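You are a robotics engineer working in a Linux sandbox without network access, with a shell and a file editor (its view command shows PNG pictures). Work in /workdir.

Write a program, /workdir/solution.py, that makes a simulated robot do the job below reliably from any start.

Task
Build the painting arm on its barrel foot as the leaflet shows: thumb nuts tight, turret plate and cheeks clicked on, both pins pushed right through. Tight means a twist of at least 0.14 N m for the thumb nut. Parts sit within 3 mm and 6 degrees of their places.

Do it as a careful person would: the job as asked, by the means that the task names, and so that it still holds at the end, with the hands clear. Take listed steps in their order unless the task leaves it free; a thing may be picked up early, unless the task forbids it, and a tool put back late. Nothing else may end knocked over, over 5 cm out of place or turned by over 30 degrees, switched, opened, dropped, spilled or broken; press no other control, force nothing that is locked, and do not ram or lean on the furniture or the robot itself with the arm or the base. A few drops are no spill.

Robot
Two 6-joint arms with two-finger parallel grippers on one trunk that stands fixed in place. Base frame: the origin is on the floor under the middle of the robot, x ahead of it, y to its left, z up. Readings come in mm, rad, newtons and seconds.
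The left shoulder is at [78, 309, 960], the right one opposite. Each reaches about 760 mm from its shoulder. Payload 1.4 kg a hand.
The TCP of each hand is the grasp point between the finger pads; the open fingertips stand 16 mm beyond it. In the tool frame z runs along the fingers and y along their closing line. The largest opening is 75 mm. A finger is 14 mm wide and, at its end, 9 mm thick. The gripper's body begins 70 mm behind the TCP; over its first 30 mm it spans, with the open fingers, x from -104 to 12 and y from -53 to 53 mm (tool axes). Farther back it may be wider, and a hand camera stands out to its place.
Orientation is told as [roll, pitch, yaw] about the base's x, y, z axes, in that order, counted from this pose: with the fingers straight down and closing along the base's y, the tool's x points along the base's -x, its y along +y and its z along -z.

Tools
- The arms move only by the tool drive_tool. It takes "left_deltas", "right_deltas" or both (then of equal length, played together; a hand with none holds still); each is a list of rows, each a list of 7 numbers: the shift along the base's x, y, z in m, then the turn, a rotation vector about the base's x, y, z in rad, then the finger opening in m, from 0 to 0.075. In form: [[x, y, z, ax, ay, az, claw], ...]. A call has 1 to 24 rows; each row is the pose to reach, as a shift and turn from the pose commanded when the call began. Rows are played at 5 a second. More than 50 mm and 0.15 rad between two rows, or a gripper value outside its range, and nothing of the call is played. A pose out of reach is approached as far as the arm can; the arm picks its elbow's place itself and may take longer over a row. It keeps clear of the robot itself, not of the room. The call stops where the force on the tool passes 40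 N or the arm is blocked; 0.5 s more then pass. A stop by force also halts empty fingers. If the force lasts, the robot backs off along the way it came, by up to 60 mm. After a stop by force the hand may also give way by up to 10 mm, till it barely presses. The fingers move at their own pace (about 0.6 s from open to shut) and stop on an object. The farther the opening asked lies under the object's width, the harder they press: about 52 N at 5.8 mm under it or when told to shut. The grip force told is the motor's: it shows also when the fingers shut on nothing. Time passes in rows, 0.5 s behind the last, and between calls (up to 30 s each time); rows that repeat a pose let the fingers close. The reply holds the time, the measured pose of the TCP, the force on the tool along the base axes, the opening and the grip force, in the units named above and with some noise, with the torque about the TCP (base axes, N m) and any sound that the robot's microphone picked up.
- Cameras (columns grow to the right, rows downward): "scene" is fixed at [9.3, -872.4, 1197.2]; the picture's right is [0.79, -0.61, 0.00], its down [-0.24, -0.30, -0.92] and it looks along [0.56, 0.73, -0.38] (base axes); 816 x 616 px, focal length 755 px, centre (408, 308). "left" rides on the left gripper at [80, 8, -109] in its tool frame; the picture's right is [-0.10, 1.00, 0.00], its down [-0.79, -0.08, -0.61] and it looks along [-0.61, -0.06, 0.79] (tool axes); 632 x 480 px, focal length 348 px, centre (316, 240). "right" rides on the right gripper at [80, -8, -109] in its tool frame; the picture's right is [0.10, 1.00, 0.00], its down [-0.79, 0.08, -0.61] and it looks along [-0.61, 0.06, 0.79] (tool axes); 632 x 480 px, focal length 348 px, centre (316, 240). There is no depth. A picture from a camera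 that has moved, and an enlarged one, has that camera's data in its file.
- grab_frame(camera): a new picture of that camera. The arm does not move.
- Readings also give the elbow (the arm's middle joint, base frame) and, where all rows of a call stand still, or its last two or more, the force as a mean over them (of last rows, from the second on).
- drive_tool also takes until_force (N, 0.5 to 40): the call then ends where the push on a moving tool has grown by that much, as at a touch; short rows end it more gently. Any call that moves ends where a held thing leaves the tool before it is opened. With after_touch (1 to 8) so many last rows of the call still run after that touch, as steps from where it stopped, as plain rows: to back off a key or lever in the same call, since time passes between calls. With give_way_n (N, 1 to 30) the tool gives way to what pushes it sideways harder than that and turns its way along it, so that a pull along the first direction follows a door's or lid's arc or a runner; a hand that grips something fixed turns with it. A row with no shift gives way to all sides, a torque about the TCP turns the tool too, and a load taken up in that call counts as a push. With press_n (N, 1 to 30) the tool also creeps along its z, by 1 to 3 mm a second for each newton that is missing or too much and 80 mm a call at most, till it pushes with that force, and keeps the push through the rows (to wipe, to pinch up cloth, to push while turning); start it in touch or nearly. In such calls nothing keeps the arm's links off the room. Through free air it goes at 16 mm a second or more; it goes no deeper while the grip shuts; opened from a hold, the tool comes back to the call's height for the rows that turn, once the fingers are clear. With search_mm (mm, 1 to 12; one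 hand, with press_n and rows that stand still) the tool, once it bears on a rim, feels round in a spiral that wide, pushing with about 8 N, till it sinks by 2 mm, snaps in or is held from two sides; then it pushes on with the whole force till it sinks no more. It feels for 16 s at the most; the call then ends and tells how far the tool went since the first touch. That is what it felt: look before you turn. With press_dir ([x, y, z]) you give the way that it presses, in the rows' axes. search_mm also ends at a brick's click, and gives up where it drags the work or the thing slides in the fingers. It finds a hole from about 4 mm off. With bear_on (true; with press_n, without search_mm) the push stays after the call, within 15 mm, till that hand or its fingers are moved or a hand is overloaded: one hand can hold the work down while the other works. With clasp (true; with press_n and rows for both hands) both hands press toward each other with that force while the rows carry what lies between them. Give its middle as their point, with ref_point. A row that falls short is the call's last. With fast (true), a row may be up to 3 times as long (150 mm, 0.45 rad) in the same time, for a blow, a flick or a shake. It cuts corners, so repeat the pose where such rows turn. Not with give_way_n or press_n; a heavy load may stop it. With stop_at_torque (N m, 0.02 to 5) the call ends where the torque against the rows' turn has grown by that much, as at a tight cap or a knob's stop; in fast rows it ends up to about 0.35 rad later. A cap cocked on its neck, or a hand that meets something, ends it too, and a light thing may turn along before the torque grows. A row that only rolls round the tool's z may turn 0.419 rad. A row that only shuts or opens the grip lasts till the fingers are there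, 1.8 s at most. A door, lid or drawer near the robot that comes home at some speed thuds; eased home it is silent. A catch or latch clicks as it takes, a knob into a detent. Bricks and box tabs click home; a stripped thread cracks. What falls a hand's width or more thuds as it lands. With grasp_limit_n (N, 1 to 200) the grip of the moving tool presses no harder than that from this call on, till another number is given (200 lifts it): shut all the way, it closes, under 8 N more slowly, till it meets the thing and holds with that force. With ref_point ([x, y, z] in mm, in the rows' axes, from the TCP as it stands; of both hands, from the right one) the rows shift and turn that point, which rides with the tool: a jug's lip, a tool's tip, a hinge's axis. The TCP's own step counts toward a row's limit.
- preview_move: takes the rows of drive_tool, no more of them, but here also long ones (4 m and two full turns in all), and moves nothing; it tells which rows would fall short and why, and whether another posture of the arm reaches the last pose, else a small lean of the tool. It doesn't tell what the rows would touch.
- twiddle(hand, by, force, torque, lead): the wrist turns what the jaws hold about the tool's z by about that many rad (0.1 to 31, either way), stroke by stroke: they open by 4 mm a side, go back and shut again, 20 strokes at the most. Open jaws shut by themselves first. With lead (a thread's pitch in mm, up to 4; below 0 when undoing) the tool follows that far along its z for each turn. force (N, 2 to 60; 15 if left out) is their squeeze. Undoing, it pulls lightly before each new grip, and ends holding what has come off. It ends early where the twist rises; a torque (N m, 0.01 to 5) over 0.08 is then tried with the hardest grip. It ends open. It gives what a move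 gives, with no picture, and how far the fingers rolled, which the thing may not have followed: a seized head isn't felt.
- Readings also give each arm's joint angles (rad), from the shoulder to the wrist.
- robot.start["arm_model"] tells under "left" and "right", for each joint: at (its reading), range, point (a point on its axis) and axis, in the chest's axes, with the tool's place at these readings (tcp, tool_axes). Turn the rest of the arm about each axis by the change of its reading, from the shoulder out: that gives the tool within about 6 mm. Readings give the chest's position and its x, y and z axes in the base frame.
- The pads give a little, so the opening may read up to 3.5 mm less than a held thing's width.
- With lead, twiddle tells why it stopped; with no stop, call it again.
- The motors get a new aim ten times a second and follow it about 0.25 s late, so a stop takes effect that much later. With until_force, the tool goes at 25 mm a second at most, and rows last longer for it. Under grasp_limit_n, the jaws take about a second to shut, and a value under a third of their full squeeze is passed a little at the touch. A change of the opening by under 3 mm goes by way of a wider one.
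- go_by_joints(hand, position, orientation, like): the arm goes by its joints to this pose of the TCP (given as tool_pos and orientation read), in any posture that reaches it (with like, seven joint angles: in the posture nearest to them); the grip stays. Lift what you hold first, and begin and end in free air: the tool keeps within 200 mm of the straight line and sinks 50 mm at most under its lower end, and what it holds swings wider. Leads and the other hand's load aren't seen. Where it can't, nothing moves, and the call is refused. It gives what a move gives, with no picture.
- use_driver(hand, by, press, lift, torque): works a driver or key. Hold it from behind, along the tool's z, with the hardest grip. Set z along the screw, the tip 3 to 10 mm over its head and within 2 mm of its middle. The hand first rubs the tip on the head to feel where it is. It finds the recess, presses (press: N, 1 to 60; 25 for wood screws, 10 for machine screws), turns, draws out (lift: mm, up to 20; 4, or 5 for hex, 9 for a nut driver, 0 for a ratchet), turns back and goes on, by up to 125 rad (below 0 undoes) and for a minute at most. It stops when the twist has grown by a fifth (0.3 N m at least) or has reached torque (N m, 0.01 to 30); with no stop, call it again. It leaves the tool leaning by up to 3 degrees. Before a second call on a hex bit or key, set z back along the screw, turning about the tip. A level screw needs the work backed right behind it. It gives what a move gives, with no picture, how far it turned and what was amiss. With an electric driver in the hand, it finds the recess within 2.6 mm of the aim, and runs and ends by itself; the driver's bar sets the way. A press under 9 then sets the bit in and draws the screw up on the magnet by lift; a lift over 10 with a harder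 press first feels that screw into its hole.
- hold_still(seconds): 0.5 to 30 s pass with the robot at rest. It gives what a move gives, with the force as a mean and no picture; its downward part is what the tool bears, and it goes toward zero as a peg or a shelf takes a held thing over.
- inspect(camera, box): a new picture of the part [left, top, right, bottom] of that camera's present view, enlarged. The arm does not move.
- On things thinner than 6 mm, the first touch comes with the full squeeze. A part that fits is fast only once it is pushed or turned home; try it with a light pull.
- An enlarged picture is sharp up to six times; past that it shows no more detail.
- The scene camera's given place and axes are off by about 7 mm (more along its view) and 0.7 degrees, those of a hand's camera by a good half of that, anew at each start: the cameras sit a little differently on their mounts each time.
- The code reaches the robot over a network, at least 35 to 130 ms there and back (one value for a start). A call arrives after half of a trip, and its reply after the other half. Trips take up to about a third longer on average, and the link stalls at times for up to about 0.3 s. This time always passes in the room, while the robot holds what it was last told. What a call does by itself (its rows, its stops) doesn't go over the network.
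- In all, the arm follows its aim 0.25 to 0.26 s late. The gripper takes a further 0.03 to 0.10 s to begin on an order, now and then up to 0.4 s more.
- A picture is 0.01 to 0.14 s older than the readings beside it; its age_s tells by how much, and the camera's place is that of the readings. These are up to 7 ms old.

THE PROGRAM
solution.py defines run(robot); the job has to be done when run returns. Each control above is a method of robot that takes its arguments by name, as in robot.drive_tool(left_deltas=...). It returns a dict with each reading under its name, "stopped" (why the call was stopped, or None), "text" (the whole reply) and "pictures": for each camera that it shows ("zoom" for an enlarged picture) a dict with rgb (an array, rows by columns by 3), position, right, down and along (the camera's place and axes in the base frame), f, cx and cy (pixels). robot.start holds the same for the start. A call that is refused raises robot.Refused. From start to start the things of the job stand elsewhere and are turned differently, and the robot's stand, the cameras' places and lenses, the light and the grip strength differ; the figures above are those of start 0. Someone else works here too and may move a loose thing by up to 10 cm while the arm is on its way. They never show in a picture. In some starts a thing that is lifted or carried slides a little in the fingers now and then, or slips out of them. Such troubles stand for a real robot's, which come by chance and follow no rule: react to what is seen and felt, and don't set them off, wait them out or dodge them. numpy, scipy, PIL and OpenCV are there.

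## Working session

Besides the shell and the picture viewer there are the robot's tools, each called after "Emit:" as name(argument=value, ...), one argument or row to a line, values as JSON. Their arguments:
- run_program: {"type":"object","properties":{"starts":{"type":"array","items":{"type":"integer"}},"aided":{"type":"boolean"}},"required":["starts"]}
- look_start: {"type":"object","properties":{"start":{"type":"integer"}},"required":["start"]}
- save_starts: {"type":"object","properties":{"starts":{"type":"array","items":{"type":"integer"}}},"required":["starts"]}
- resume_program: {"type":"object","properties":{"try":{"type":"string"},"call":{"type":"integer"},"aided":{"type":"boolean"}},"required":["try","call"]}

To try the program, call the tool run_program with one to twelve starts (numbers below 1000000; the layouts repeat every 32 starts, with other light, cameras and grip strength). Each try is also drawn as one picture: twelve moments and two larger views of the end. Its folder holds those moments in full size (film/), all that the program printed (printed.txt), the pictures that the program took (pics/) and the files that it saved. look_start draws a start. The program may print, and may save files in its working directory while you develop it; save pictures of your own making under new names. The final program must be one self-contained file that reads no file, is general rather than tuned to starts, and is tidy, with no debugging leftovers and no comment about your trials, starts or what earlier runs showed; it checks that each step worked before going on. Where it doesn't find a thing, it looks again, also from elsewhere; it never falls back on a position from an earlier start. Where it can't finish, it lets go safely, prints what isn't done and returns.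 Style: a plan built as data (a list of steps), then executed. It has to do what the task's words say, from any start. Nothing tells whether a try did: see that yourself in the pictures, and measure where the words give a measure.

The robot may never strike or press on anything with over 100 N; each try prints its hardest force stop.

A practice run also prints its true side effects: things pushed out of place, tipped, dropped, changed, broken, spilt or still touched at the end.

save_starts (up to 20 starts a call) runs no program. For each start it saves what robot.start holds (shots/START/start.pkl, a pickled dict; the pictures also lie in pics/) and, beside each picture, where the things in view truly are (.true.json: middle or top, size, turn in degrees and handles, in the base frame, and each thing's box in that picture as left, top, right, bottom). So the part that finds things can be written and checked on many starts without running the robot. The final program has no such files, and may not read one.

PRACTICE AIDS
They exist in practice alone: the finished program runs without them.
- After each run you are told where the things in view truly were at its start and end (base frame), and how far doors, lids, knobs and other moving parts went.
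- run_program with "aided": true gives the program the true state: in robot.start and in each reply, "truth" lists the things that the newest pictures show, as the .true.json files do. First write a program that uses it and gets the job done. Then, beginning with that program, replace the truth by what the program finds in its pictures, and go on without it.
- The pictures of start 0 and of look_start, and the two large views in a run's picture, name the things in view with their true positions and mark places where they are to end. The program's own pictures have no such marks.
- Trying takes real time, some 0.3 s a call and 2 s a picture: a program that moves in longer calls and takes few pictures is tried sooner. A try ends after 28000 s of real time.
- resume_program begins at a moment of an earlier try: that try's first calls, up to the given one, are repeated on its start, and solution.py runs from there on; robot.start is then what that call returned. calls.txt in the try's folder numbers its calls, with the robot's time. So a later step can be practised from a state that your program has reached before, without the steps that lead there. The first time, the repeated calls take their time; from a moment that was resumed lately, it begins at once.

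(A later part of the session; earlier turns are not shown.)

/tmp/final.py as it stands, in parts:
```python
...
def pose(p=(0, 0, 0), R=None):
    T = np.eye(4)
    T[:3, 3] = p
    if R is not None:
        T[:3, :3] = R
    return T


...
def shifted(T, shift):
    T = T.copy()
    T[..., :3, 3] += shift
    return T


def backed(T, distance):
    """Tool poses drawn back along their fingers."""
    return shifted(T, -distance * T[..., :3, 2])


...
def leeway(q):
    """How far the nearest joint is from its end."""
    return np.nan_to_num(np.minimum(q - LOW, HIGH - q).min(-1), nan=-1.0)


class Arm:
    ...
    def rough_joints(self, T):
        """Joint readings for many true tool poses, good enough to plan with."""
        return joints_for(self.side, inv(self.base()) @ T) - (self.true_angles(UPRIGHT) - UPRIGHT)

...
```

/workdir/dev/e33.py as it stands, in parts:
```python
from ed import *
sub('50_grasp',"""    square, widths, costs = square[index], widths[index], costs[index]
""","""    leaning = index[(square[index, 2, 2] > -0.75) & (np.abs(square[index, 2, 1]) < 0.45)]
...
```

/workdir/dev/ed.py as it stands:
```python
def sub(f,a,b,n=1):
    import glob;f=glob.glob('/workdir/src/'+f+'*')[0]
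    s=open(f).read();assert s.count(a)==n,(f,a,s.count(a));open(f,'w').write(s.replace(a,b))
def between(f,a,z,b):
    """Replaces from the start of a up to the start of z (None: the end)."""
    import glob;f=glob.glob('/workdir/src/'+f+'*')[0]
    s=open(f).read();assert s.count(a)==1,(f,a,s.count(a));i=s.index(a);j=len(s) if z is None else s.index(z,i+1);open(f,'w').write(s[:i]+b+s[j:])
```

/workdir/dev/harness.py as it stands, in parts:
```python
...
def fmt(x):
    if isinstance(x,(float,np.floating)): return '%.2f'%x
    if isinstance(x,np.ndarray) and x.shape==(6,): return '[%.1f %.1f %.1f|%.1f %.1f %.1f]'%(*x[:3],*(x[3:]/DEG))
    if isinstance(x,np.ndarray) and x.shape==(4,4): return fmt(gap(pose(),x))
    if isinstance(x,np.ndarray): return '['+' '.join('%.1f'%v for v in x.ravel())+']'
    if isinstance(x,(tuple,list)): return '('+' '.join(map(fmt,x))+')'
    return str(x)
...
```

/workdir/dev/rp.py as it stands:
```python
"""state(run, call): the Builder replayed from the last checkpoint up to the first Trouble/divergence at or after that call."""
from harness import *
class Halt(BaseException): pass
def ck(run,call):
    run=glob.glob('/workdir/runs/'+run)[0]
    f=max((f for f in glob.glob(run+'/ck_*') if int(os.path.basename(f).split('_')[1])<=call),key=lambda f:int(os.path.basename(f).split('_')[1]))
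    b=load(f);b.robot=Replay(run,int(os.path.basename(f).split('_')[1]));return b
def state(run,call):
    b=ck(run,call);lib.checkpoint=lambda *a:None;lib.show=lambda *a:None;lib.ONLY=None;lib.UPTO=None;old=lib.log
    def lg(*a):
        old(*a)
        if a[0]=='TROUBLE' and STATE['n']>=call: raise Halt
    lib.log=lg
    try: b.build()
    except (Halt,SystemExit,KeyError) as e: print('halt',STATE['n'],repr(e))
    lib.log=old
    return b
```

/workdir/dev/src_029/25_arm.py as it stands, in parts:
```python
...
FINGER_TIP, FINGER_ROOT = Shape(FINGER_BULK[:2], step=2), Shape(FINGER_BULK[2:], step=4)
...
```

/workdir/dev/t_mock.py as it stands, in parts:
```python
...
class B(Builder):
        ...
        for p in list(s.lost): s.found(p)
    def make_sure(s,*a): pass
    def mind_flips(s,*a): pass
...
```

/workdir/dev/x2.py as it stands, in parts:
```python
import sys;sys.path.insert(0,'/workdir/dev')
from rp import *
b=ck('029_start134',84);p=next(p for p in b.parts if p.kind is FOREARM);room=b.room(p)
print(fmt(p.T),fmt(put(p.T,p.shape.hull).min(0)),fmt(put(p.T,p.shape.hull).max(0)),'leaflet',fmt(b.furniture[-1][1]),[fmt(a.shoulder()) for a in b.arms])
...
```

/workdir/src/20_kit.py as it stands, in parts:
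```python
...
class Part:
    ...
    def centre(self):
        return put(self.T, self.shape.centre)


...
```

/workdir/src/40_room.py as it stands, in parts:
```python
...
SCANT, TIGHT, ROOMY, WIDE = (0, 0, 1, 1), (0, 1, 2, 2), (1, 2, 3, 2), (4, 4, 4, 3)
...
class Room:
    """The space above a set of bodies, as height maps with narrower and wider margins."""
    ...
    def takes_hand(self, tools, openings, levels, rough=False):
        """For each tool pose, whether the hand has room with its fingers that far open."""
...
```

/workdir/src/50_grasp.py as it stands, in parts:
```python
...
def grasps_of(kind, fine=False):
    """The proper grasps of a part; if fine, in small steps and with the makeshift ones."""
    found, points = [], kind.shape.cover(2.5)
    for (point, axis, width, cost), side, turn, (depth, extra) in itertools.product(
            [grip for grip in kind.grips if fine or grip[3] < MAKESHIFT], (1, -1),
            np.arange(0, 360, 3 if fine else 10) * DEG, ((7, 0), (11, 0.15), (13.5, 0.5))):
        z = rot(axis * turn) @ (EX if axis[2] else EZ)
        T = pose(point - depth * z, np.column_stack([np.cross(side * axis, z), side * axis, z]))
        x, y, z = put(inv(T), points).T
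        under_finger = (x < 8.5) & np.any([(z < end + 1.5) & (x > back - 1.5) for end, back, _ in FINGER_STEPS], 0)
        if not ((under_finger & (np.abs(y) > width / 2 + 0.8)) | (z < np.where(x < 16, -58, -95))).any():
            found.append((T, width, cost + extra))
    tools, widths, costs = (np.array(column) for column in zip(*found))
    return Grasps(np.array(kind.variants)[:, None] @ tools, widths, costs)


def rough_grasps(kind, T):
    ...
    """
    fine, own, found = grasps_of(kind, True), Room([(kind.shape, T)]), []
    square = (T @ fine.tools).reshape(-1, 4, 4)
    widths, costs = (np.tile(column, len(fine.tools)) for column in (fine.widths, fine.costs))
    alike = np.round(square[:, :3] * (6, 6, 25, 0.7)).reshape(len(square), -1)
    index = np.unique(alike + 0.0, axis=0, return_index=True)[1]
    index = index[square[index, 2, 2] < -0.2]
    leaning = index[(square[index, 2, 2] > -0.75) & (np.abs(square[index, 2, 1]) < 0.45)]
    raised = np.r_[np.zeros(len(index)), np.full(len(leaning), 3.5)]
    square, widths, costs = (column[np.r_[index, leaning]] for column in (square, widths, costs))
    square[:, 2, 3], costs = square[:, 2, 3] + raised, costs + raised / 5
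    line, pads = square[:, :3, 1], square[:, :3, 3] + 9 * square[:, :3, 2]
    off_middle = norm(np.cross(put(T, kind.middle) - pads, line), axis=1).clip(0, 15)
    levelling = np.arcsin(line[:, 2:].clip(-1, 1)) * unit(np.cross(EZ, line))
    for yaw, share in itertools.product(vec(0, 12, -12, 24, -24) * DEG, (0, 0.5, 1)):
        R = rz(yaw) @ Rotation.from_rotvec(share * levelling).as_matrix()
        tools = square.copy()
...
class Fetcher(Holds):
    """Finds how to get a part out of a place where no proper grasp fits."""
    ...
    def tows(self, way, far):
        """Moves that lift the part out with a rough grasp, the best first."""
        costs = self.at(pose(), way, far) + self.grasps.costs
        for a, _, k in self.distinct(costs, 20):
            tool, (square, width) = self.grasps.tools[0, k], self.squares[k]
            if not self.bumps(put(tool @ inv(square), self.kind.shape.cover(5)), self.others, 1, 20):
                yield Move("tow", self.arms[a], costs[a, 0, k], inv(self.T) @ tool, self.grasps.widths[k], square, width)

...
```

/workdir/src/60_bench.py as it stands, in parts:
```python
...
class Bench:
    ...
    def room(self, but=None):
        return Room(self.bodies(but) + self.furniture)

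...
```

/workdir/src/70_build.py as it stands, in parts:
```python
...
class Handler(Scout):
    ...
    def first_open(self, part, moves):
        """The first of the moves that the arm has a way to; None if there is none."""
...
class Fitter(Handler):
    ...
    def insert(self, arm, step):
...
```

```bash
cd /workdir && cat > dev/x3.py <<'EOF'
import sys;sys.path.insert(0,'/workdir/dev')
from rp import *
b=ck('029_start134',84);p=next(p for p in b.parts if p.kind is FOREARM);room=b.room(p)
f=Fetcher(room,b.arms,FOREARM,p.T)
at=f.grasps.tools[0];w=f.grasps.widths;print(len(at))
print('hook',fmt(put(p.T,vec(0,-83.9,16))),fmt(p.T[:3,:3].T.ravel()))
for arm in b.arms:
    q=arm.rough_joints(np.array([at,shifted(at,32*EZ),backed(at,35)]))
    spare=np.minimum(leeway(q),q[...,2]-.35).min(0)
    for lim in (.08,0,-.1):
        ok=spare>lim;print(arm.hand,lim,ok.sum(),room.takes_hand(at[ok],w[ok]+8,TIGHT,True).sum(),room.takes_hand(at[ok],w[ok]+8,TIGHT,False).sum(),Room([]).takes_hand(at[ok],w[ok]+8,TIGHT,False).sum())
    for k in np.argsort(-spare)[:400:25]: print('  ',round(spare[k],2),fmt(at[k,:3,3]+9*at[k,:3,2]),fmt(at[k,:3,2]*10),fmt(at[k,:3,1]*10),round(w[k]),room.takes_hand(at[k][None],w[k]+8,TIGHT,False),fmt(q[0,k]))
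EOF
python dev/x3.py; cat src/40_room.py | sed -n 1,110p
```

```text
7407
hook [110.1 -87.5 3.9] [-0.0 0.0 -1.0 0.3 -1.0 -0.0 -1.0 -0.3 0.0]
right 0.08 1 0 0 0
right 0 1 0 0 0
right -0.1 1 0 0 0
   0.46 [103.9 -89.1 4.9] [9.4 2.6 -2.1] [-2.6 9.7 0.4] 12 [False] [0.3 1.2 1.6|-55.4 94.4 3.9]
   nan [142.3 -134.9 1.7] [-0.5 8.0 -6.0] [-10.0 -0.5 0.1] 33 [False] [0.1 nan nan|nan 36.9 -87.9]
   nan [155.7 -187.2 1.5] [-0.5 8.3 -5.5] [-10.0 -0.5 0.1] 36 [False] [-0.0 nan nan|nan 34.1 -97.1]
   nan [143.1 -138.0 3.6] [0.3 -7.5 -6.6] [10.0 0.5 -0.1] 33 [False] [0.4 nan nan|nan 135.3 117.7]
   nan [143.1 -137.8 4.3] [-0.4 7.0 -7.1] [-10.0 -0.5 0.1] 33 [False] [0.1 nan nan|nan 45.9 -85.7]
   nan [143.1 -137.5 7.8] [-1.3 1.5 -9.8] [7.8 6.3 -0.1] 41 [False] [0.1 nan nan|nan 80.7 58.9]
   nan [142.7 -136.4 1.4] [0.0 -0.1 -10.0] [7.8 6.3 -0.1] 41 [False] [0.2 nan nan|nan 91.0 62.0]
   nan [157.7 -194.3 6.6] [-0.5 8.0 -6.0] [-10.0 -0.5 0.1] 36 [False] [-0.0 nan nan|nan 37.1 -96.6]
   nan [157.6 -194.2 6.7] [-0.4 7.4 -6.8] [-10.0 -0.5 0.1] 36 [False] [0.0 nan nan|nan 43.0 -93.8]
   nan [162.8 -213.4 4.5] [-0.4 7.7 -6.4] [-10.0 -0.5 0.1] 36 [False] [-0.0 nan nan|nan 40.2 -97.6]
   nan [157.3 -192.8 3.9] [-0.1 -0.1 -10.0] [-10.0 -0.5 0.1] 36 [ True] [0.2 nan nan|nan 90.8 -80.0]
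   nan [142.7 -136.1 7.9] [-0.0 -1.1 -9.9] [-10.0 -0.5 0.1] 33 [False] [0.3 nan nan|nan 96.5 -73.5]
   nan [162.0 -210.4 0.1] [-0.2 2.0 -9.8] [-10.0 -0.5 0.1] 36 [False] [0.1 nan nan|nan 78.9 -84.6]
   nan [156.2 -188.9 -2.9] [-0.0 -0.6 -10.0] [-10.0 -0.5 0.1] 36 [ True] [0.2 nan nan|nan 93.7 -78.9]
   nan [138.5 -121.5 6.7] [0.4 -8.1 -5.8] [10.0 0.5 -0.1] 31 [False] [0.4 nan nan|nan 139.4 124.4]
   nan [156.8 -191.2 0.9] [0.3 -6.8 -7.4] [10.0 0.5 -0.1] 36 [ True] [0.3 nan nan|nan 131.4 107.9]
left 0.08 0 0 0 0
left 0 0 0 0 0
left -0.1 0 0 0 0
   nan [143.6 -139.6 8.1] [-0.4 7.0 -7.1] [-10.0 -0.5 0.1] 33 [False] [0.7 nan nan|nan 120.4 141.0]
   nan [142.3 -135.0 1.6] [-0.4 7.7 -6.4] [-10.0 -0.5 0.1] 33 [False] [0.7 nan nan|nan 123.6 144.6]
   nan [155.8 -187.3 1.3] [-0.4 7.7 -6.4] [-10.0 -0.5 0.1] 36 [False] [0.7 nan nan|nan 122.3 146.4]
   nan [143.2 -138.1 3.6] [0.4 -7.8 -6.2] [10.0 0.5 -0.1] 33 [False] [0.5 nan nan|nan 46.9 -46.6]
   nan [138.5 -121.8 6.1] [-0.4 7.0 -7.1] [-10.0 -0.5 0.1] 31 [False] [0.7 nan nan|nan 120.8 140.3]
   nan [143.0 -137.2 5.8] [-1.0 1.1 -9.9] [7.8 6.3 -0.1] 41 [False] [0.6 nan nan|nan 91.2 -15.8]
   nan [142.8 -136.6 5.4] [0.0 -0.1 -10.0] [7.8 6.3 -0.1] 41 [False] [0.6 nan nan|nan 88.9 -16.3]
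   nan [160.0 -203.0 4.6] [-0.5 8.3 -5.5] [-10.0 -0.5 0.1] 36 [False] [0.8 nan nan|nan 124.5 150.9]
   nan [158.1 -196.0 8.4] [-0.4 7.4 -6.8] [-10.0 -0.5 0.1] 36 [False] [0.7 nan nan|nan 120.7 144.9]
   nan [162.7 -213.2 4.6] [-0.4 7.4 -6.8] [-10.0 -0.5 0.1] 36 [False] [0.7 nan nan|nan 120.3 145.4]
   nan [157.3 -192.8 -0.1] [-0.1 -0.1 -10.0] [-10.0 -0.5 0.1] 36 [ True] [0.6 nan nan|nan 88.7 127.0]
   nan [142.7 -136.3 3.4] [-0.0 -1.1 -9.9] [-10.0 -0.5 0.1] 33 [False] [0.5 nan nan|nan 83.8 123.1]
   nan [162.0 -210.7 2.6] [-0.1 1.5 -9.9] [-10.0 -0.5 0.1] 36 [False] [0.6 nan nan|nan 95.6 129.6]
   nan [148.0 -164.2 2.2] [-0.1 0.4 -10.0] [-10.0 -0.5 0.1] 29 [False] [0.6 nan nan|nan 91.1 126.2]
   nan [138.0 -119.9 10.5] [0.3 -7.5 -6.6] [10.0 0.5 -0.1] 31 [False] [0.5 nan nan|nan 48.8 -49.1]
   nan [156.9 -191.4 6.8] [0.3 -7.1 -7.0] [10.0 0.5 -0.1] 36 [ True] [0.5 nan nan|nan 53.3 -45.6]
# ---------------------------------------------------------------- room to move

MARGINS, MAP_CELLS = (1.0, 3.0, 7.0, 14.0, 14.0), (1.0, 1.5, 3.0, 4.0, 4.0)
FLOORS = np.r_[np.add(MARGINS[:4], TABLE), 45]    # the last map also leaves room for things that have been moved
MAP_LOW, MAP_HIGH = vec(-700, -760), vec(460, 760)
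# The maps for the fingertips, the fingers' roots, the palm and the limbs:
SCANT, TIGHT, ROOMY, WIDE = (0, 0, 1, 1), (0, 1, 2, 2), (1, 2, 3, 2), (4, 4, 4, 3)


@functools.lru_cache(300)
def tops(shape, place, level):
    """The heights of a placed shape, grown by a margin, as (slices, patch) pieces of a map."""
    T, margin, cell, patches = np.reshape(place, (4, 4)), MARGINS[level], MAP_CELLS[level], []
    for solid in shape.solids:
        normals, corners = solid.normals @ T[:3, :3].T, put(T, solid.corners)[:, :2]
        low, high = ((np.clip(c, MAP_LOW, MAP_HIGH) - MAP_LOW) // cell
                     for c in (corners.min(0) - margin - cell, corners.max(0) + margin + cell))
        x, y = (MAP_LOW[k] + (np.arange(low[k], high[k]) + 0.5) * cell for k in (0, 1))
        top, bottom = np.full((2, len(x), len(y)), vec(1e4, -1e4)[:, None, None], np.float32)
        for n, d in zip(normals, solid.offsets - normals @ T[:3, 3] - margin):
            z = -(n[0] * x[:, None] + n[1] * y + d) / (n[2] if abs(n[2]) > 1e-4 else 1e-4)
            np.minimum(top, z, top) if n[2] >= -1e-4 else np.maximum(bottom, z, bottom)
        patches.append((tuple(map(slice, low.astype(int), high.astype(int))), np.where(top > bottom, top, TABLE)))
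    return patches


class Room:
    """The space above a set of bodies, as height maps with narrower and wider margins."""

    def __init__(self, bodies):
        self.bodies, self.maps = bodies, {}

    def heights(self, level):
        if level not in self.maps:
            size = ((MAP_HIGH - MAP_LOW) // MAP_CELLS[level]).astype(int)
            heights = self.maps[level] = np.full(size, FLOORS[level], np.float32)
            for shape, T in self.bodies:
                for where, patch in tops(shape, tuple(T.ravel()), level):
                    np.maximum(heights[where], patch, heights[where])
        return self.maps[level]

    def headroom(self, points, level):
        heights = self.heights(level)
        i, j = (((points[..., k] - MAP_LOW[k]) / MAP_CELLS[level]).astype(np.int32).clip(0, heights.shape[k] - 1)
                for k in (0, 1))
        return points[..., 2] - heights[i, j]

    def takes(self, poses, points, level):
        """For each pose, whether the points that ride on it are all in the free."""
        rows, points = poses[:, :3].astype(np.float32), np.c_[points, np.ones(len(points))].T.astype(np.float32)
        return np.concatenate([self.headroom((rows[k:k + 200] @ points).swapaxes(1, 2), level).min(1) > 0
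                               for k in range(0, len(rows), 200)] + [np.zeros(0, bool)])

    def takes_hand(self, tools, openings, levels, rough=False):
        """For each tool pose, whether the hand has room with its fingers that far open."""
        free, halves = np.ones(len(tools), bool), np.minimum(np.reshape(openings, (-1, 1)), WIDEST) / 2
        for shape, step, level, side in ((FINGER_TIP, 3.5, levels[0], 1), (FINGER_TIP, 3.5, levels[0], -1),
                                         (PALM, 11, levels[2], 0), (LENS, 11, levels[2], 0),
                                         (FINGER_ROOT, 6, levels[1], 1), (FINGER_ROOT, 6, levels[1], -1)):
            poses = shifted(tools, side * halves * tools[:, :3, 1])[free]
            free[free] = self.takes(poses, (shape.hull if rough else shape.cover(step)) * (1, side or 1, 1), level)
        return free

    def takes_limbs(self, arm, path, level):
        """Whether the forearm and the wrist have room at all these joint readings."""
        errors = arm.true_angles(path[0]) - path[0]
        limbs = arm.base() @ np.array([limb_poses(arm.side, q + errors) for q in path])
        return all(self.takes(limbs[:, k], LIMBS[k].cover(15), level).all() for k in (1, 2))

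    def takes_path(self, arm, path, levels, openings):
        """Whether the arm, with what it holds, can pass through these joint readings."""
        read = [arm.base() @ limb_poses(arm.side, q)[3] for q in path]
        ends = [arm.tool(path[k]) @ inv(read[k]) for k in (0, -1)]
        tools = np.array([(ends[0] + share * (ends[1] - ends[0])) @ T for share, T in zip(np.linspace(0, 1, len(path)), read)])
        return (all(self.takes_hand(tools, opening, levels).all() for opening in openings)
                and self.takes_limbs(arm, path, levels[3])
                and (not arm.load or self.takes(tools @ arm.load.in_hand, arm.load.shape.cover(4), levels[0]).all()))

    def exits(self, arm, q, opening, hemmed_in=False):
        """Ways up into the open from these joint readings: (length, joint readings to pass)."""
        T, found = arm.tool(q), []
        firsts = [T] if arm.load else [T, backed(T, 40)]
        if hemmed_in:
            firsts += [shifted(T, step) for far in (12, 25) for step in layer(circle(0, 0, far, 8), 8)]
        for first in firsts:
            out, levels = [] if first is T else [arm.joints(first)], SCANT if hemmed_in else TIGHT
            if out and not (leeway(out[0]) > 0.04 and self.takes_path(arm, np.array(out), TIGHT, [opening])):
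                continue
            start, length = [q, *out][-1], norm(gap(T, first)[:3])
            found.append((length, out))
            for lift in (30, 60, 100, 150, 220):
                up = raised(arm, start, lift)
                if up is not None and self.takes_path(arm, joint_line(arm, start, up)[1:], levels, [opening]):
                    found.append((length + lift, [*out, up]))
            if len(found) > (12 if hemmed_in else 2):
                break
        return found

    def route(self, arm, goal, opening, levels=WIDE, hemmed_in=False):
        """The legs (joint readings, opening) of a way to the goal, as low as is safe; None if there is none."""
        pairs = sorted(itertools.product(self.exits(arm, arm.q, arm.width, hemmed_in), self.exits(arm, goal, opening)),
                       key=lambda pair: pair[0][0] + pair[1][0])
        for detour in ([], [PARKED]):
            for (_, out), (_, back_in) in pairs:
                down = [*detour, *back_in[::-1], goal]
                across = [[arm.q, *out][-1], *down[:len(detour) + 1]]
                if all(self.takes_path(arm, joint_line(arm, a, b), levels, {arm.width, opening})
                       for a, b in itertools.pairwise(across)):
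                    return [(q, None) for q in out] + [(q, None if arm.load else opening) for q in down]
        return None
```

```bash
cd /workdir && cat > dev/e34.py <<'EOF'
from ed import *
sub('50_grasp',"""        if not ((under_finger & (np.abs(y) > width / 2 + 0.8)) | (z < np.where(x < 16, -58, -95))).any():
""","""        beside = (np.abs(y) > width / 2 + 0.8) & (np.abs(y) < width / 2 + 45)
        if not ((under_finger & beside) | (z < np.where(x < 16, -58, -95))).any():
""")
EOF
python dev/e34.py; python dev/x3.py | grep -v nan; time python dev/x2.py
```

```text
7565
hook [110.1 -87.5 3.9] [-0.0 0.0 -1.0 0.3 -1.0 -0.0 -1.0 -0.3 0.0]
right 0.08 68 0 0 50
right 0 68 0 0 50
right -0.1 68 0 0 50
   0.96 [104.6 -89.0 9.9] [8.0 2.4 -5.5] [-2.6 9.7 0.4] 12 [False] [0.3 1.1 1.3|-14.9 92.3 4.7]
   0.78 [104.7 -89.0 6.6] [8.0 -1.0 -5.9] [1.6 9.9 0.4] 27 [False] [0.4 1.2 1.1|-0.1 114.9 23.2]
   0.58 [107.9 -88.2 8.1] [9.3 2.6 -2.6] [-2.6 9.7 0.4] 12 [False] [0.3 1.2 1.6|-49.0 94.0 4.0]
   -0.99 [104.7 -89.0 6.6] [7.7 2.3 -5.9] [2.6 -9.7 -0.4] 12 [False] [0.3 1.2 1.6|-28.0 92.7 -174.8]
left 0.08 0 0 0 0
left 0 0 0 0 0
left -0.1 0 0 0 0
[147.2 -164.3 0.2|119.6 18.3 -121.1] [103.4 -223.5 -12.2] [178.3 -71.4 9.4] leaflet [190.0 0.0 0.0|0.0 0.0 0.0] ['[-504.0 -286.7 208.2]', '[-504.0 313.3 208.2]']
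tows 0
slides [(np.float64(3.3), '[-0.0 -160.0]'), (np.float64(6.7), '[7.7 -18.5]'), (np.float64(7.0), '[7.7 18.5]'), (np.float64(32.5), '[-0.0 -120.0]'), (np.float64(32.5), '[-0.0 -160.0]')]
top [150.5 -168.7 3.8] 14 27
top [163.3 -190.0 8.7] 11 27
top [148.9 -143.6 4.8] 15 26
drags 12
0.0 20 room; 22.5 20 room; 45.0 20 room; 67.5 40 room; 90.0 250 others; 112.5 30 room; 135.0 20 room; 157.5 10 room; 180.0 10 room; 202.5 10 room; 225.0 20 room; 247.5 30 room; 292.5 40 room; 315.0 20 room; 337.5 20 room; 
real	0m7.956s
user	0m7.810s
sys	0m0.140s
```

```bash
cd /workdir && cat >> dev/x3.py <<'EOF'
arm=b.arms[0];q=arm.rough_joints(np.array([at,shifted(at,32*EZ),backed(at,35)]));ok=np.minimum(leeway(q),q[...,2]-.35).min(0)>.08
print('XX',[(name_of(o.kind),fmt(o.centre)) for o in b.parts if norm(o.centre[:2]-(60,-100))<130])
for body in room.bodies:
    n=Room([body]).takes_hand(at[ok],w[ok]+8,TIGHT).sum()
    if n<50: print('XX blocks',fmt(body[1]),n)
m=Room([(MAT,pose())])
for T,ww in zip(at[ok],w[ok]):
    if T[2,2]>-.7: print('XX',fmt(T[:3,3]+9*T[:3,2]),fmt(T[:3,2]*10),round(ww),round(put(T,FINGER_TIP.hull)[:,2].min(),1),m.takes_hand(T[None],ww+8,TIGHT),room.takes_hand(T[None],ww+8,TIGHT))
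EOF
python dev/x3.py | grep XX | head -50; grep -n 'FINGER_STEPS\|FINGER_TIP *[,=]' src/25_arm.py | head
```

```text
XX [('BARREL', '[0.0 0.0 38.1]'), ('FOREARM', '[140.2 -147.5 1.0]')]
XX blocks [0.0 0.0 0.0|0.0 0.0 0.0] 0
XX blocks [0.0 0.0 0.0|0.0 0.0 0.0] 33
XX [105.0 -89.0 7.0] [7.1 2.2 -6.7] 12 -3.1 [False] [False]
XX [104.8 -89.0 6.8] [7.4 2.3 -6.3] 12 -3.2 [False] [False]
XX [104.7 -89.0 6.6] [7.7 2.3 -5.9] 12 -3.4 [False] [False]
XX [104.6 -89.0 6.4] [8.0 2.4 -5.5] 12 -3.4 [False] [False]
XX [104.5 -89.1 6.2] [8.3 2.4 -5.1] 12 -3.5 [False] [False]
XX [104.3 -89.1 6.0] [8.5 2.5 -4.6] 12 -3.6 [False] [False]
XX [104.1 -89.1 5.6] [9.0 2.6 -3.6] 12 -3.6 [False] [False]
XX [104.2 -89.1 5.8] [8.8 2.5 -4.1] 12 -3.6 [False] [False]
XX [106.4 -88.5 4.7] [9.0 2.6 -3.6] 12 -4.5 [False] [False]
XX [104.1 -89.1 5.4] [9.1 2.6 -3.1] 12 -3.6 [False] [False]
XX [104.0 -89.1 5.1] [9.3 2.6 -2.6] 12 -3.5 [False] [False]
XX [106.4 -88.5 4.6] [9.1 2.6 -3.1] 12 -4.4 [False] [False]
XX [106.3 -88.5 4.5] [9.3 2.6 -2.6] 12 -4.2 [False] [False]
XX [108.0 -88.2 8.3] [9.1 2.6 -3.1] 12 -0.6 [False] [False]
XX [107.9 -88.2 8.1] [9.3 2.6 -2.6] 12 -0.6 [False] [False]
XX [103.9 -89.1 4.9] [9.4 2.6 -2.1] 12 -3.5 [False] [False]
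XX [106.3 -88.5 4.4] [9.4 2.6 -2.1] 12 -4.0 [False] [False]
XX [107.9 -88.2 7.9] [9.4 2.6 -2.1] 12 -0.5 [False] [False]
XX [105.0 -89.0 10.5] [7.1 2.2 -6.7] 12 0.4 [False] [False]
XX [104.8 -89.0 10.3] [7.4 2.3 -6.3] 12 0.3 [False] [False]
XX [104.7 -89.0 10.1] [7.7 2.3 -5.9] 12 0.1 [False] [False]
XX [104.6 -89.0 9.9] [8.0 2.4 -5.5] 12 0.1 [False] [False]
XX [105.0 -89.0 7.0] [6.5 3.6 -6.7] 19 -3.1 [False] [False]
XX [104.8 -89.0 6.8] [6.8 3.7 -6.3] 19 -3.2 [False] [False]
XX [104.7 -89.0 6.6] [7.1 3.9 -5.9] 19 -3.4 [False] [False]
XX [104.6 -89.0 6.4] [7.3 4.0 -5.5] 19 -3.4 [False] [False]
XX [105.0 -89.0 10.5] [6.5 3.6 -6.7] 19 0.4 [False] [False]
XX [104.8 -89.0 10.3] [6.8 3.7 -6.3] 19 0.3 [False] [False]
XX [104.7 -89.0 10.1] [7.1 3.9 -5.9] 19 0.1 [False] [False]
XX [104.6 -89.0 9.9] [7.3 4.0 -5.5] 19 0.1 [False] [False]
XX [105.0 -89.0 7.0] [7.4 0.7 -6.7] 19 -3.1 [False] [False]
XX [104.8 -89.0 6.8] [7.7 0.7 -6.3] 19 -3.2 [False] [False]
XX [104.7 -89.0 6.6] [8.0 0.7 -5.9] 19 -3.4 [False] [False]
XX [104.6 -89.0 6.4] [8.3 0.7 -5.5] 19 -3.4 [False] [False]
XX [105.0 -89.0 10.5] [7.4 0.7 -6.7] 19 0.4 [False] [False]
XX [104.8 -89.0 10.3] [7.7 0.7 -6.3] 19 0.3 [False] [False]
XX [104.7 -89.0 10.1] [8.0 0.7 -5.9] 19 0.1 [False] [False]
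XX [104.6 -89.0 9.9] [8.3 0.7 -5.5] 19 0.1 [False] [False]
XX [105.0 -89.0 10.5] [5.6 4.9 -6.7] 27 0.4 [False] [False]
XX [104.8 -89.0 10.3] [5.8 5.1 -6.3] 27 0.3 [False] [False]
XX [104.7 -89.0 10.1] [6.1 5.3 -5.9] 27 0.1 [False] [False]
XX [104.6 -89.0 9.9] [6.3 5.4 -5.5] 27 0.1 [False] [False]
XX [105.0 -89.0 7.0] [7.3 -0.9 -6.7] 27 -3.1 [False] [False]
XX [104.8 -89.0 6.8] [7.7 -0.9 -6.3] 27 -3.2 [False] [False]
XX [104.7 -89.0 6.6] [8.0 -1.0 -5.9] 27 -3.4 [False] [False]
XX [104.6 -89.0 6.4] [8.3 -1.1 -5.5] 27 -3.4 [False] [False]
XX [105.0 -89.0 10.5] [7.3 -0.9 -6.7] 27 0.4 [False] [False]
21:FINGER_STEPS = [(16.3, -7, 8.5), (5.2, -32, 9.7), (-10, -32, 17.5), (-12.7, -53, 17.5), (-33, -81, 23.5), (-47, -96, 26)]
22:FINGER_BULK = [box(back, 7, 0, outer, z - 24, z) for z, back, outer in FINGER_STEPS]
23:FINGER_TIP, FINGER_ROOT = Shape(FINGER_BULK[:2], step=2), Shape(FINGER_BULK[2:], step=4)
```

```bash
cd /workdir && sed -i 's/np.full(len(leaning), 3.5)/np.full(len(leaning), 5.0)/' src/50_grasp.py && cat >> dev/x2.py <<'EOF'
print()
for m in list(f.tows(-EZ,20))[:5]: print('tow',round(m.cost,1),m.arm.hand,fmt(p.T@m.grasp),m.gap,b.first_open(p,[m]) is not None)
EOF
time python dev/x2.py; (timeout 500 python dev/t_mock.py 2 2>&1 | tail -5)
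```

```text
[147.2 -164.3 0.2|119.6 18.3 -121.1] [103.4 -223.5 -12.2] [178.3 -71.4 9.4] leaflet [190.0 0.0 0.0|0.0 0.0 0.0] ['[-504.0 -286.7 208.2]', '[-504.0 313.3 208.2]']
tows 8
slides [(np.float64(2.4), '[7.7 -18.5]'), (np.float64(2.5), '[7.7 18.5]'), (np.float64(2.5), '[-0.0 -20.0]'), (np.float64(2.6), '[0.0 20.0]'), (np.float64(2.8), '[-7.7 -18.5]'), (np.float64(2.8), '[-7.7 18.5]'), (np.float64(2.9), '[-0.0 -50.0]'), (np.float64(3.3), '[-0.0 -160.0]'), (np.float64(3.4), '[-0.0 -80.0]'), (np.float64(3.9), '[-0.0 -120.0]'), (np.float64(4.5), '[0.0 50.0]'), (np.float64(4.8), '[-0.0 -160.0]'), (np.float64(5.0), '[0.0 160.0]'), (np.float64(8.9), '[-0.0 -160.0]')]
top [150.5 -168.7 3.8] 14 27
top [163.3 -190.0 8.7] 11 27
top [148.9 -143.6 4.8] 15 26
drags 47
0.0 20 room; 22.5 20 room; 45.0 20 room; 67.5 40 room; 90.0 250 others; 112.5 30 room; 135.0 20 room; 157.5 10 room; 180.0 10 room; 202.5 10 room; 225.0 20 room; 247.5 30 room; 292.5 40 room; 315.0 20 room; 337.5 20 room; 
tow 3.8 right [99.6 -90.7 19.0|-16.9 137.7 9.8] 12.0 True
tow 7.7 right [100.9 -92.9 19.0|-45.6 132.5 20.6] 26.64251915072881 True
    ~~~~~~~~~~~~~~~~~^^^^^^^^^^^^^
  File "/workdir/src/70_build.py", line 248, in refit_parent
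    if views[-1].shows(put(parent.T, parent.shape.cover(8))).mean() > 0.3:
       ~~~~~^^^^
IndexError: list index out of range
real	0m9.773s
user	0m9.486s
sys	0m0.260s
```

```bash
cd /workdir && sed -i 's/    def make_sure(s,\*a): pass/    def make_sure(s,*a): pass\n    def refit_parent(s,*a): pass/' dev/t_mock.py && (timeout 550 python dev/t_mock.py 2 2>&1 | tail -5)
```

```text
wrist servo 479
brush 499
inspect 532
A clicked part popped, and was not heard to click again.
done 536
```

```bash
cd /workdir && cat src/60_bench.py src/65_scout.py
```

```text
# ---------------------------------------------------------------- the bench: what is known, moves and looks

SIGHT = vec(-np.sin(20 * DEG), 0, np.cos(20 * DEG))
FIRM = ("bridge plate", "far thumb nut", "near thumb nut", "turret plate", "far cheek", "near cheek")
STIFFNESS = 1.7    # N for each mm that the command lies beyond a touch


class Trouble(Exception):
    """Something did not go as planned."""


class Impasse(Exception):
    """Trying again would not help."""


class Bench:
    def __init__(self, robot):
        self.robot, self.arms, self.casts = robot, [], {}
        self.scene = self.furniture = None
        self.fitted = {"barrel": Part(BARREL, pose(), spread(0.2, 0.1))}
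        self.parts, self.lost, self.missing, self.shunned = [self.fitted["barrel"]], [], [], []
        self.snaps = self.pops = 0

    def call(self, tool, **arguments):
        reply = getattr(self.robot, tool)(**arguments)
        self.snaps += "snap" in reply.get("heard", "")
        self.pops += "pop" in reply.get("heard", "")
        if reply.get("heard"): log("HEARD", reply["heard"])  # DEV
        for arm in self.arms:
            if arm.hand + "_joint angles" in reply:
                arm.take(reply)
        self.follow_loads()
        return reply

    def follow_loads(self):
        for arm in self.arms:
            if arm.load:
                arm.load.T = arm.tool() @ arm.load.in_hand

    def lose(self, part):
        log("LOST", name_of(part.kind), part.T)  # DEV
        if part in self.parts:
            self.parts.remove(part)
            self.lost.append(part)
        self.fitted = {name: other for name, other in self.fitted.items() if other is not part}

    def loose(self):
        return [p for p in self.parts if p not in self.fitted.values() and all(p is not arm.load for arm in self.arms)]

    def bodies(self, but=None):
        return [(MAT, pose()), (STANDS, pose()), *[(p.shape, p.T) for p in self.parts if p is not but]]

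    def landmarks(self):
        return [(MAT, pose()), (BARREL.shape, self.fitted["barrel"].T)]

    def room(self, but=None):
        return Room(self.bodies(but) + self.furniture)

    # ---- moves

    def drive(self, arm, path, opening=None, dwell=0, **options):
        """Drives through the joint readings, a row each, dwells for some rows, and returns the last reply."""
        arm.opening = arm.opening if opening is None else float(np.clip(opening, 0, WIDEST))
        poses = [limb_poses(arm.side, q)[3] for q in path]
        poses += [poses[-1] if poses else arm.aim] * dwell
        if not np.isfinite(poses).all():
            raise Trouble("the move would leave the arm's reach")
        while poses:
            count = int(pieces(arm.aim, poses[0], 42)) + 1
            poses = [nudged(arm.aim, gap(arm.aim, poses[0]) * k / count) for k in range(1, count)] + poses
            moves = itertools.takewhile(lambda m: norm(m[3:]) < 2.4, (gap(arm.aim, T) for T in poses[:24]))
            rows = [[*(m[:3] / 1000).tolist(), *m[3:].tolist(), arm.opening / 1000] for m in moves]
            reply = self.call("drive_tool", **{arm.hand + "_deltas": rows}, **options)
            if "left the tool" in (reply["stopped"] or "") and not arm.load:
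                arm.forget_aim()
                continue
            arm.aim, poses = poses[len(rows) - 1], poses[len(rows):]
            short = "out of reach" in reply["text"]
            if short or reply["stopped"] or "press_n" in options:
                arm.forget_aim()
                poses = []
            arm.synced = getattr(arm, "synced", 0) and not (reply["stopped"] or "press_n" in options)  # DEV
            self.check_load(arm, reply["stopped"] or "")
            if short:
                raise Trouble("the arm could not get there")
        return reply

    def check_load(self, arm, stopped):
        part = arm.load
        if part and ("left the tool" in stopped or arm.width < arm.opening + 2):
            arm.load = None
            self.lose(part)
            raise Trouble("the part slipped out of the fingers")

    def through(self, arm, poses, **options):
        """Moves the tool through these poses, a row each."""
        path = np.array([arm.joints(T) for T in poses])
        if not leeway(path).min() > 0.02:
            raise Trouble("the move would leave the arm's reach")
        return self.drive(arm, path, dwell=0 if options else 2, **options)

    def straight(self, arm, goal, step=15.0, **options):
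        start = arm.aimed()
        move, count = gap(start, goal), int(pieces(start, goal, step)) + 1
        return self.through(arm, [nudged(start, move * k / count) for k in range(1, count + 1)], **options)

    def glide(self, arm, goal, step=12.0):
        """A straight move through free air."""
        if self.straight(arm, goal, step)["stopped"]:
            raise Trouble("the arm was stopped")
        arm.check_aim()

    def run_up(self, arm, goal, way):
        """Comes to the goal along the way, so that the joints' friction acts as it will in a push that follows."""
        self.straight(arm, shifted(goal, -10 * way), 5)
        self.through(arm, [shifted(goal, -back * way) for back in (7.5, 5, 3, 1.5, 0)])
        arm.check_aim()

    def creep(self, arm, goal, way, force):
        """Moves the tool along the way to the goal in short steps, or till it is held up with about that force."""
        while True:
            left, lead = gap(arm.aimed(), goal)[:3] @ way, gap(arm.tool(), arm.aimed())[:3] @ way
            step = min((force - max(-arm.force @ way, 0)) / STIFFNESS, force / STIFFNESS + 5 - lead)
            if step < 1 or left < 0.2:
                return
            if self.straight(arm, shifted(goal, -max(left - step, 0) * way), 1.3)["stopped"]:
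                return
            log("creep", left, lead, gap(arm.tool(), goal), arm.force)  # DEV

    def wiggle(self, arm, goal, way, radius):
        """Circles round the line that leads along the way to the goal, keeping the push that the tool has."""
        middle = shifted(goal, (gap(goal, arm.aimed())[:3] @ way) * way)
        outward, share = unit(np.cross(way, (1, 1, 1))), np.linspace(0, 1, 22)
        self.through(arm, [shifted(middle, far * rot(way * turn) @ outward)
                           for far, turn in zip(radius * np.sin(np.pi * share).clip(0) ** 0.6, 5 * np.pi * share)])
        log("wiggled", gap(arm.tool(), middle), arm.force)  # DEV

    def withdraw(self, arm):
        """Draws the fingers back, or more upward where the arm's reach asks for it."""
        goals = [shifted(backed(arm.tool(), back), up * EZ) for back, up in ((35, 0), (20, 20), (0, 35), (15, 0))]
        self.straight(arm, next((T for T in goals if leeway(arm.joints(T)) > 0.04), goals[0]), 10)

    def grip(self, arm, opening):
        self.drive(arm, [], opening, 1)

    def press(self, arm, way, force, rows, path=(), **options):
        """Lets the tool creep along the way till it pushes with that force, takes it along the path, and eases off."""
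        ends = [limb_poses(arm.side, arm.joints(shifted(arm.aimed(), far * way)))[3][:3, 3] for far in (0, 10)]
        along = unit(ends[1] - ends[0])
        path = [joints_for(arm.side, arm.aim)] * rows + [arm.joints(T) for T in path]
        reply = self.drive(arm, path, press_n=force, press_dir=along.tolist(), **options)
        if not reply["stopped"]:
            arm.aim = shifted(arm.aim, along * np.clip(-arm.force @ along, 0, 25) / STIFFNESS)
            self.straight(arm, arm.tool(), 6)
            arm.aim_checks = 0
        return reply

    def travel(self, arm, goal, opening=None):
        """Moves the tool to the goal over the things on the table."""
        q, opening = arm.joints(goal), arm.width if arm.load or opening is None else min(opening, WIDEST)
        room = self.room(arm.load)
        routes = (room.route(arm, q, opening, *terms) for terms in ((WIDE,), (ROOMY,), (ROOMY, True), (TIGHT, True)))
        route = leeway(q) > 0.03 and next(filter(None, routes), None)
        if not route:
            raise Trouble("there is no free way for the arm")
        for via, opening in route:
            if self.drive(arm, joint_line(arm, arm.q, via, 26 if arm.load else 36)[1:], opening, 1)["stopped"]:
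                raise Trouble("the arm was stopped on its way")
            arm.check_aim()
        resync(self, arm)  # DEV

    def park(self, arm):
        goal = arm.tool(PARKED)
        if norm(gap(arm.tool(), goal)[:3]) > 60:
            self.travel(arm, goal)

    def take_up(self, arm):
        for other in self.arms:
            if other is not arm:
                self.park(other)

    def viewpoint(self, arm, focus, distance, roll=0.0):
        """A tool pose from which the hand's camera looks down on the focus past the fingers; None if there is none."""
        x, y, _ = focus - arm.shoulder()
        room = self.room(arm.load)
        for share, pitch in itertools.product((1, 0.5, 0), sorted(np.arange(-40, 61, 10) * DEG, key=abs)):
            R = rz(np.arctan2(y, x)) @ ry(-pitch) @ rz(share * roll) @ DOWN
            T = pose(focus - R @ (distance * SIGHT + arm.mount[:3, 3]), R)
            q = arm.joints(T)
            if (leeway(q) > 0.12 and 0.55 < q[2] < 2.0 and arm.side * put(inv(arm.chest), T[:3, 3])[1] < 100
                    and room.takes_path(arm, np.array([q]), WIDE, [WIDEST]) and room.passable(arm, [T], WIDEST)):
                return T
        return None

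    # ---- looks

    def picture(self, camera, box=None):
        reply = self.call("inspect", camera=camera, box=box) if box else self.call("grab_frame", camera=camera)
        return reply["pictures"]["zoom" if box else camera]

    def blockers(self, camera):
        return [body for arm in self.arms for body in arm.bodies()[:3 if arm.hand == camera else None]]

    def view(self, picture, camera, T):
        view = View(picture, T, self.blockers(camera))
        view.cast = self.casts.get(camera)
        return view

    def enlarged(self, camera, wide, focus, size):
        """A closer view of that many mm around the focus."""
        half = np.clip(wide.f * size / wide.depth(focus) / wide.size[1], 1 / 6, 1) * wide.size / 2
        middle = wide.pixel(focus).clip(half, wide.size - half)
        return self.view(self.picture(camera, [*(middle - half).tolist(), *(middle + half).tolist()]), camera, wide.T)

    def scene_view(self, focus=None, size=0):
        if focus is None:
            return self.view(self.picture("scene"), "scene", self.scene.T)
        return self.enlarged("scene", self.scene, focus, size)

    def look(self, arm, *closer):
        """The hand camera's views, wide and of each (focus, size). The arm learns from them where it is."""
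        picture = self.picture(arm.hand)
        if pieces(picture_pose(picture), arm.read @ arm.told_mount, 0.5) > 1:
            self.call("hold_still", seconds=0.5)
            picture = self.picture(arm.hand)
        expected, cov = arm.camera()
        wide, bodies, prior = self.view(picture, arm.hand, expected), self.bodies(), 3 * cov + spread(0.5, 0.1)
        unsure = np.trace(levered(cov, wide.on_level(wide.middle * (1, 0.5)) - wide.eye)[:2, :2]) > 25
        if unsure and square_to_grid(wide):
            step_to_grid(wide)
            fit_camera([wide], spread(1.5, 0.4), bodies, self.landmarks()[:1])
            (best, shift), (second, _) = cell_scores(wide, self.landmarks(), 2)[:2]
            wide.T, prior, unsure = shifted(wide.T, shift), spread(1.5, 0.4), best < 1.25 * second
        fit = fit_camera([wide], prior, bodies, self.landmarks())
        log("look", arm.hand, unsure, fit.score, fit.support, gap(expected, wide.T), np.trace(cov[:3, :3]) ** 0.5)  # DEV
        if unsure or fit.score < 0.25 or fit.support < 12:
            wide.T = expected
        else:
            self.casts.setdefault(arm.hand, wide.cast)
            self.learn(arm, [wide], 2 * fit.cov + spread(0.1, 0.03))
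        views = [wide, *(self.enlarged(arm.hand, wide, *c) for c in closer)]
        if wide.T is expected or np.trace(fit.cov[:3, :3]) > 1:
            self.look_at_work(arm, views)
        return views

    def learn(self, arm, views, cov):
        arm.learn(views[0].T, cov)
        self.follow_loads()
        for view in views:
            view.T, view.blockers = arm.camera()[0], self.blockers(arm.hand)

    def look_at_work(self, arm, views):
        """Where its camera sees little of the mat, the arm learns where it is from the firmly fitted parts."""
        firm = [(self.fitted[name].shape, self.fitted[name].T) for name in FIRM if name in self.fitted]
        before, prior = views[0].T, 4 * arm.camera()[1] + spread(0.5, 0.1)
        fit = fit_camera(views, prior, self.bodies(), self.landmarks() + firm)
        log("look at work", arm.hand, fit.score, fit.support, gap(before, views[0].T), fit.doubt())  # DEV
        if fit.score > 0.3 and fit.support > 15:
            self.learn(arm, views, 3 * fit.cov + levered(spread(0.3, 0.3), views[0].eye - (0, 15, 90)))
        else:
            for view in views:
                view.T = before

    def watch(self, arm, focus, size):
        """Views of the focus by the hand's camera and the fixed one."""
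        wide, close = self.look(arm, (focus, size))
        return [close, self.scene_view(focus, size), wide]

    def visit(self, arm, stations, distance, *closer):
        """The views from above each (focus, roll) that the arm can get to; it ends parked."""
        views = []
        self.take_up(arm)
        for focus, roll in stations:
            goal = self.viewpoint(arm, focus, distance, roll)
            if goal is not None:
                self.travel(arm, goal, WIDEST)
                views += self.look(arm, *closer)
        self.park(arm)
        return views

    def refit(self, part, views, *doubts, others=(), least=0.2):
        """Fits the part to the views, from its pose and the other poses with each doubt, and keeps a good fit."""
        sights = sights_of(views, self.bodies(part), part.centre, part.shape.radius * (2 if len(others) else 1) + 8)
        fits = [fit_shape(part.shape, T, part.cov + doubt, sights) for T in (part.T, *others) for doubt in doubts]
        fit = max(fits, key=lambda f: f.score - 0.02 * min(fits.index(f), 2))
        log("refit", name_of(part.kind), [(f.score, gap(part.T, f.T)) for f in fits], fit.support, fit.doubt())  # DEV
        if fit.score < least:
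            return False
        part.T, part.cov, part.score = fit.T, 2 * fit.cov, fit.score
        return True


# ---------------------------------------------------------------- knowing where the parts are

SWEEP = ((-20, 130, 0), (-120, 130, 1.2), (-130, 330, 0), (-30, 300, -1.2), (110, 330, 0), (110, 100, 0))
CLOSER_SWEEP = ((-150, 40, 0.8), (-170, 200, -0.8), (-140, 400, 0.8), (0, 420, -0.8), (0, 220, 0.8), (150, 380, 0.8),
                (160, 200, -0.8), (150, 20, 0.8))
POSSIBLE, LIKELY, CERTAIN = 0.26, 0.31, 0.38    # scores of a find


class Scout(Bench):
    def set_up(self):
        """Finds the mat, and places the cameras and the arms on it."""
        start = self.robot.start
        picture = start["pictures"]["scene"]
        T = find_mat(picture)
        if T is None:
            picture = self.picture("scene")
            T = find_mat(picture)
        if T is None:
            raise Trouble("the mat is not to be seen")
        told = picture_pose(picture)
        origin = np.r_[(told @ inv(T) + shifted(told, -T[:3, 3]))[:2, 3] / 2, MAT_HEIGHT]
        chest = pose(start["chest position"] - origin)
        self.furniture = [(TRUNK, chest), (CLOTH, pose()), (LEAFLET, pose((190, 0, 0)))]
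        for hand in SIDES:
            self.arms.append(arm := Arm(hand, chest, None))
            arm.take(start)
            arm.forget_aim()
            arm.told_mount = inv(arm.read) @ picture_pose(start["pictures"][hand])
            arm.mount = true_mount([View(start["pictures"][hand], arm.told_mount)], arm.told_mount)
        self.parts += [Part(s.kind, pose(s.home), spread((0.5, 0.5, 0.3), (0.3, 0.3, 1)), handled=True)
                       for s in PLAN if s.home]
        self.lost += sorted((Part(s.kind, None, None) for s in PLAN if not s.home), key=lambda p: -p.kind.bulk)
        for arm in self.arms:
            self.park(arm)
        self.scene = self.view(self.picture("scene"), "scene", T)
        views = [self.scene, self.scene_view(30 * EZ, 170), *self.scene_tiles()]
        fit_camera(views, spread(1.5, 0.15), self.bodies(), self.landmarks(), 4)
        self.casts["scene"] = self.scene.cast
        views += self.sweep(SWEEP, 330)
        self.furniture[0] = TRUNK, pose(np.mean([arm.base()[:3, 3] for arm in self.arms], 0))
        self.find(views, LIKELY)
        self.review()

    def scene_tiles(self):
        return [self.scene_view(vec(x, y, 0), 260) for x in (-110, 90) for y in (-310, -40, 240)]

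    def sweep(self, stations, distance):
        """Each hand's views of its half of the table."""
        return [view for arm in self.arms for view in self.visit(
            arm, [(vec(x, -20 - y * arm.side, 0), roll * arm.side) for x, y, roll in stations], distance)]

    def views_round(self, point):
        arms = sorted(self.arms, key=lambda arm: norm(arm.shoulder() - point))
        stations = [(point + (0, -50, 0), 1.2), (point + (50, 0, 0), 0), (point + (0, 50, 0), -1.2)]
        return [*self.visit(arms[0], stations, 280), *self.visit(arms[1], stations[1:2], 300), self.scene_view(point, 260)]

    def search(self):
        """Looks for the lost parts: round where they were last, then all over the table. The rest count as missing."""
        last_seen = [part.centre * (1, 1, 0) for part in self.lost if part.T is not None]
        views = []
        for more, least in ((lambda: [view for point in last_seen for view in self.views_round(point)], CERTAIN),
                            (lambda: self.sweep(CLOSER_SWEEP, 270) + self.scene_tiles(), LIKELY),
                            (lambda: self.sweep(SWEEP, 330), POSSIBLE)):
            views += more()
            self.find(views, least)
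            if not self.lost:
                return
        self.missing, self.lost = self.missing + self.lost, []

    def find(self, views, least):
        """Looks in the views for each lost part: where it may have been left, by its colour, and by its outline."""
        for part in list(self.lost):
            if self.lingers(part, views, 0.4):
                self.found(part)
        if not views or not self.lost:
            return
        colours = {part.kind.colour for part in self.lost}
        covered = [body for body in self.bodies() if body[0] is not STANDS] + [(CLOTH, pose())]
        grounds = [open_ground(view, views, covered) for view in views]
        spots = blobs(views, grounds, colours)
        raised_spots = blobs_on_top(views, self.bodies(), colours) if any(part.handled for part in self.lost) else {}

        def clues(kind):
            yield from ((spot, ()) for spot in spots[kind.colour] + raised_spots.get(kind.colour, []))
            yield from ((put(T, kind.tinted.mean(0)), [T]) for T in outlined(kind, views, grounds, self.bodies()))

        for part in list(self.lost):
            best = Fit(None, None)
            for spot, hints in clues(part.kind):
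                if all(p.shape.distance(put(inv(p.T), [spot]))[0] > 4 for p in self.parts):
                    fit = recognise(part.kind, spot, views, self.bodies(), hints) or Fit(pose(), None)
                    fit.score -= 0.06 * sum(norm(put(fit.T, part.shape.centre) - at) < 15 for at in part.mirages)
                    log("find", name_of(part.kind), spot, len(hints), fit.score, fit.support, fit.T)  # DEV
                    best = max(best, fit, key=lambda f: f.score)
                if best.score > CERTAIN:
                    break
            if best.score < 0.45 and self.lingers(part, views, max(least, best.score - 0.05)):
                self.found(part)
            elif best.score > least:
                part.T, part.cov = best.T, 4 * best.cov + lying_doubt(0.5, 1, best.tipped)
                self.found(part)

    def lingers(self, part, views, least):
        """Whether the part is where it last was, or in a place that it may have fallen into."""
        return part.T is not None and self.refit(part, views, spread(1, 2), others=part.haunts, least=least + 0.06 * len(part.mirages))

    def found(self, part):
        log("FOUND", name_of(part.kind), part.T)  # DEV
        part.clarity = 0.0
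        self.lost.remove(part)
        self.parts.append(part)
        foot = max(self.furniture[-1][1][0, 3], put(part.T, part.shape.hull)[:, 0].max() + 8)
        self.furniture[-1] = LEAFLET, pose(foot * EX)

    def likeness(self, part, view):
        """How well the view bears out the part's pose; None if it doesn't show enough of it."""
        sights = clearest([view], self.bodies(part), part.centre, part.shape.radius + 5)
        fit = sights and fit_shape(part.shape, part.T, part.cov + spread(0.4, 0.7), sights, 2, 120)
        return fit.score if fit and sum(len(p.J) for p in fit.probes) > 25 else None

    def review(self):
        """Checks with the fixed camera that the loose parts still lie where they did."""
        view = self.scene_view()
        for part in self.loose():
            clarity = self.likeness(part, view)
            if clarity is not None and clarity < 0.6 * part.clarity:
                close = self.likeness(part, self.scene_view(part.centre, 2 * part.shape.radius + 40))
                log("REVIEW", name_of(part.kind), part.clarity, clarity, close)  # DEV
                if close is not None and close < min(0.27, 0.7 * part.clarity):
                    self.lose(part)
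                part.clarity = clarity
            part.clarity = part.clarity or clarity or 0.0
```

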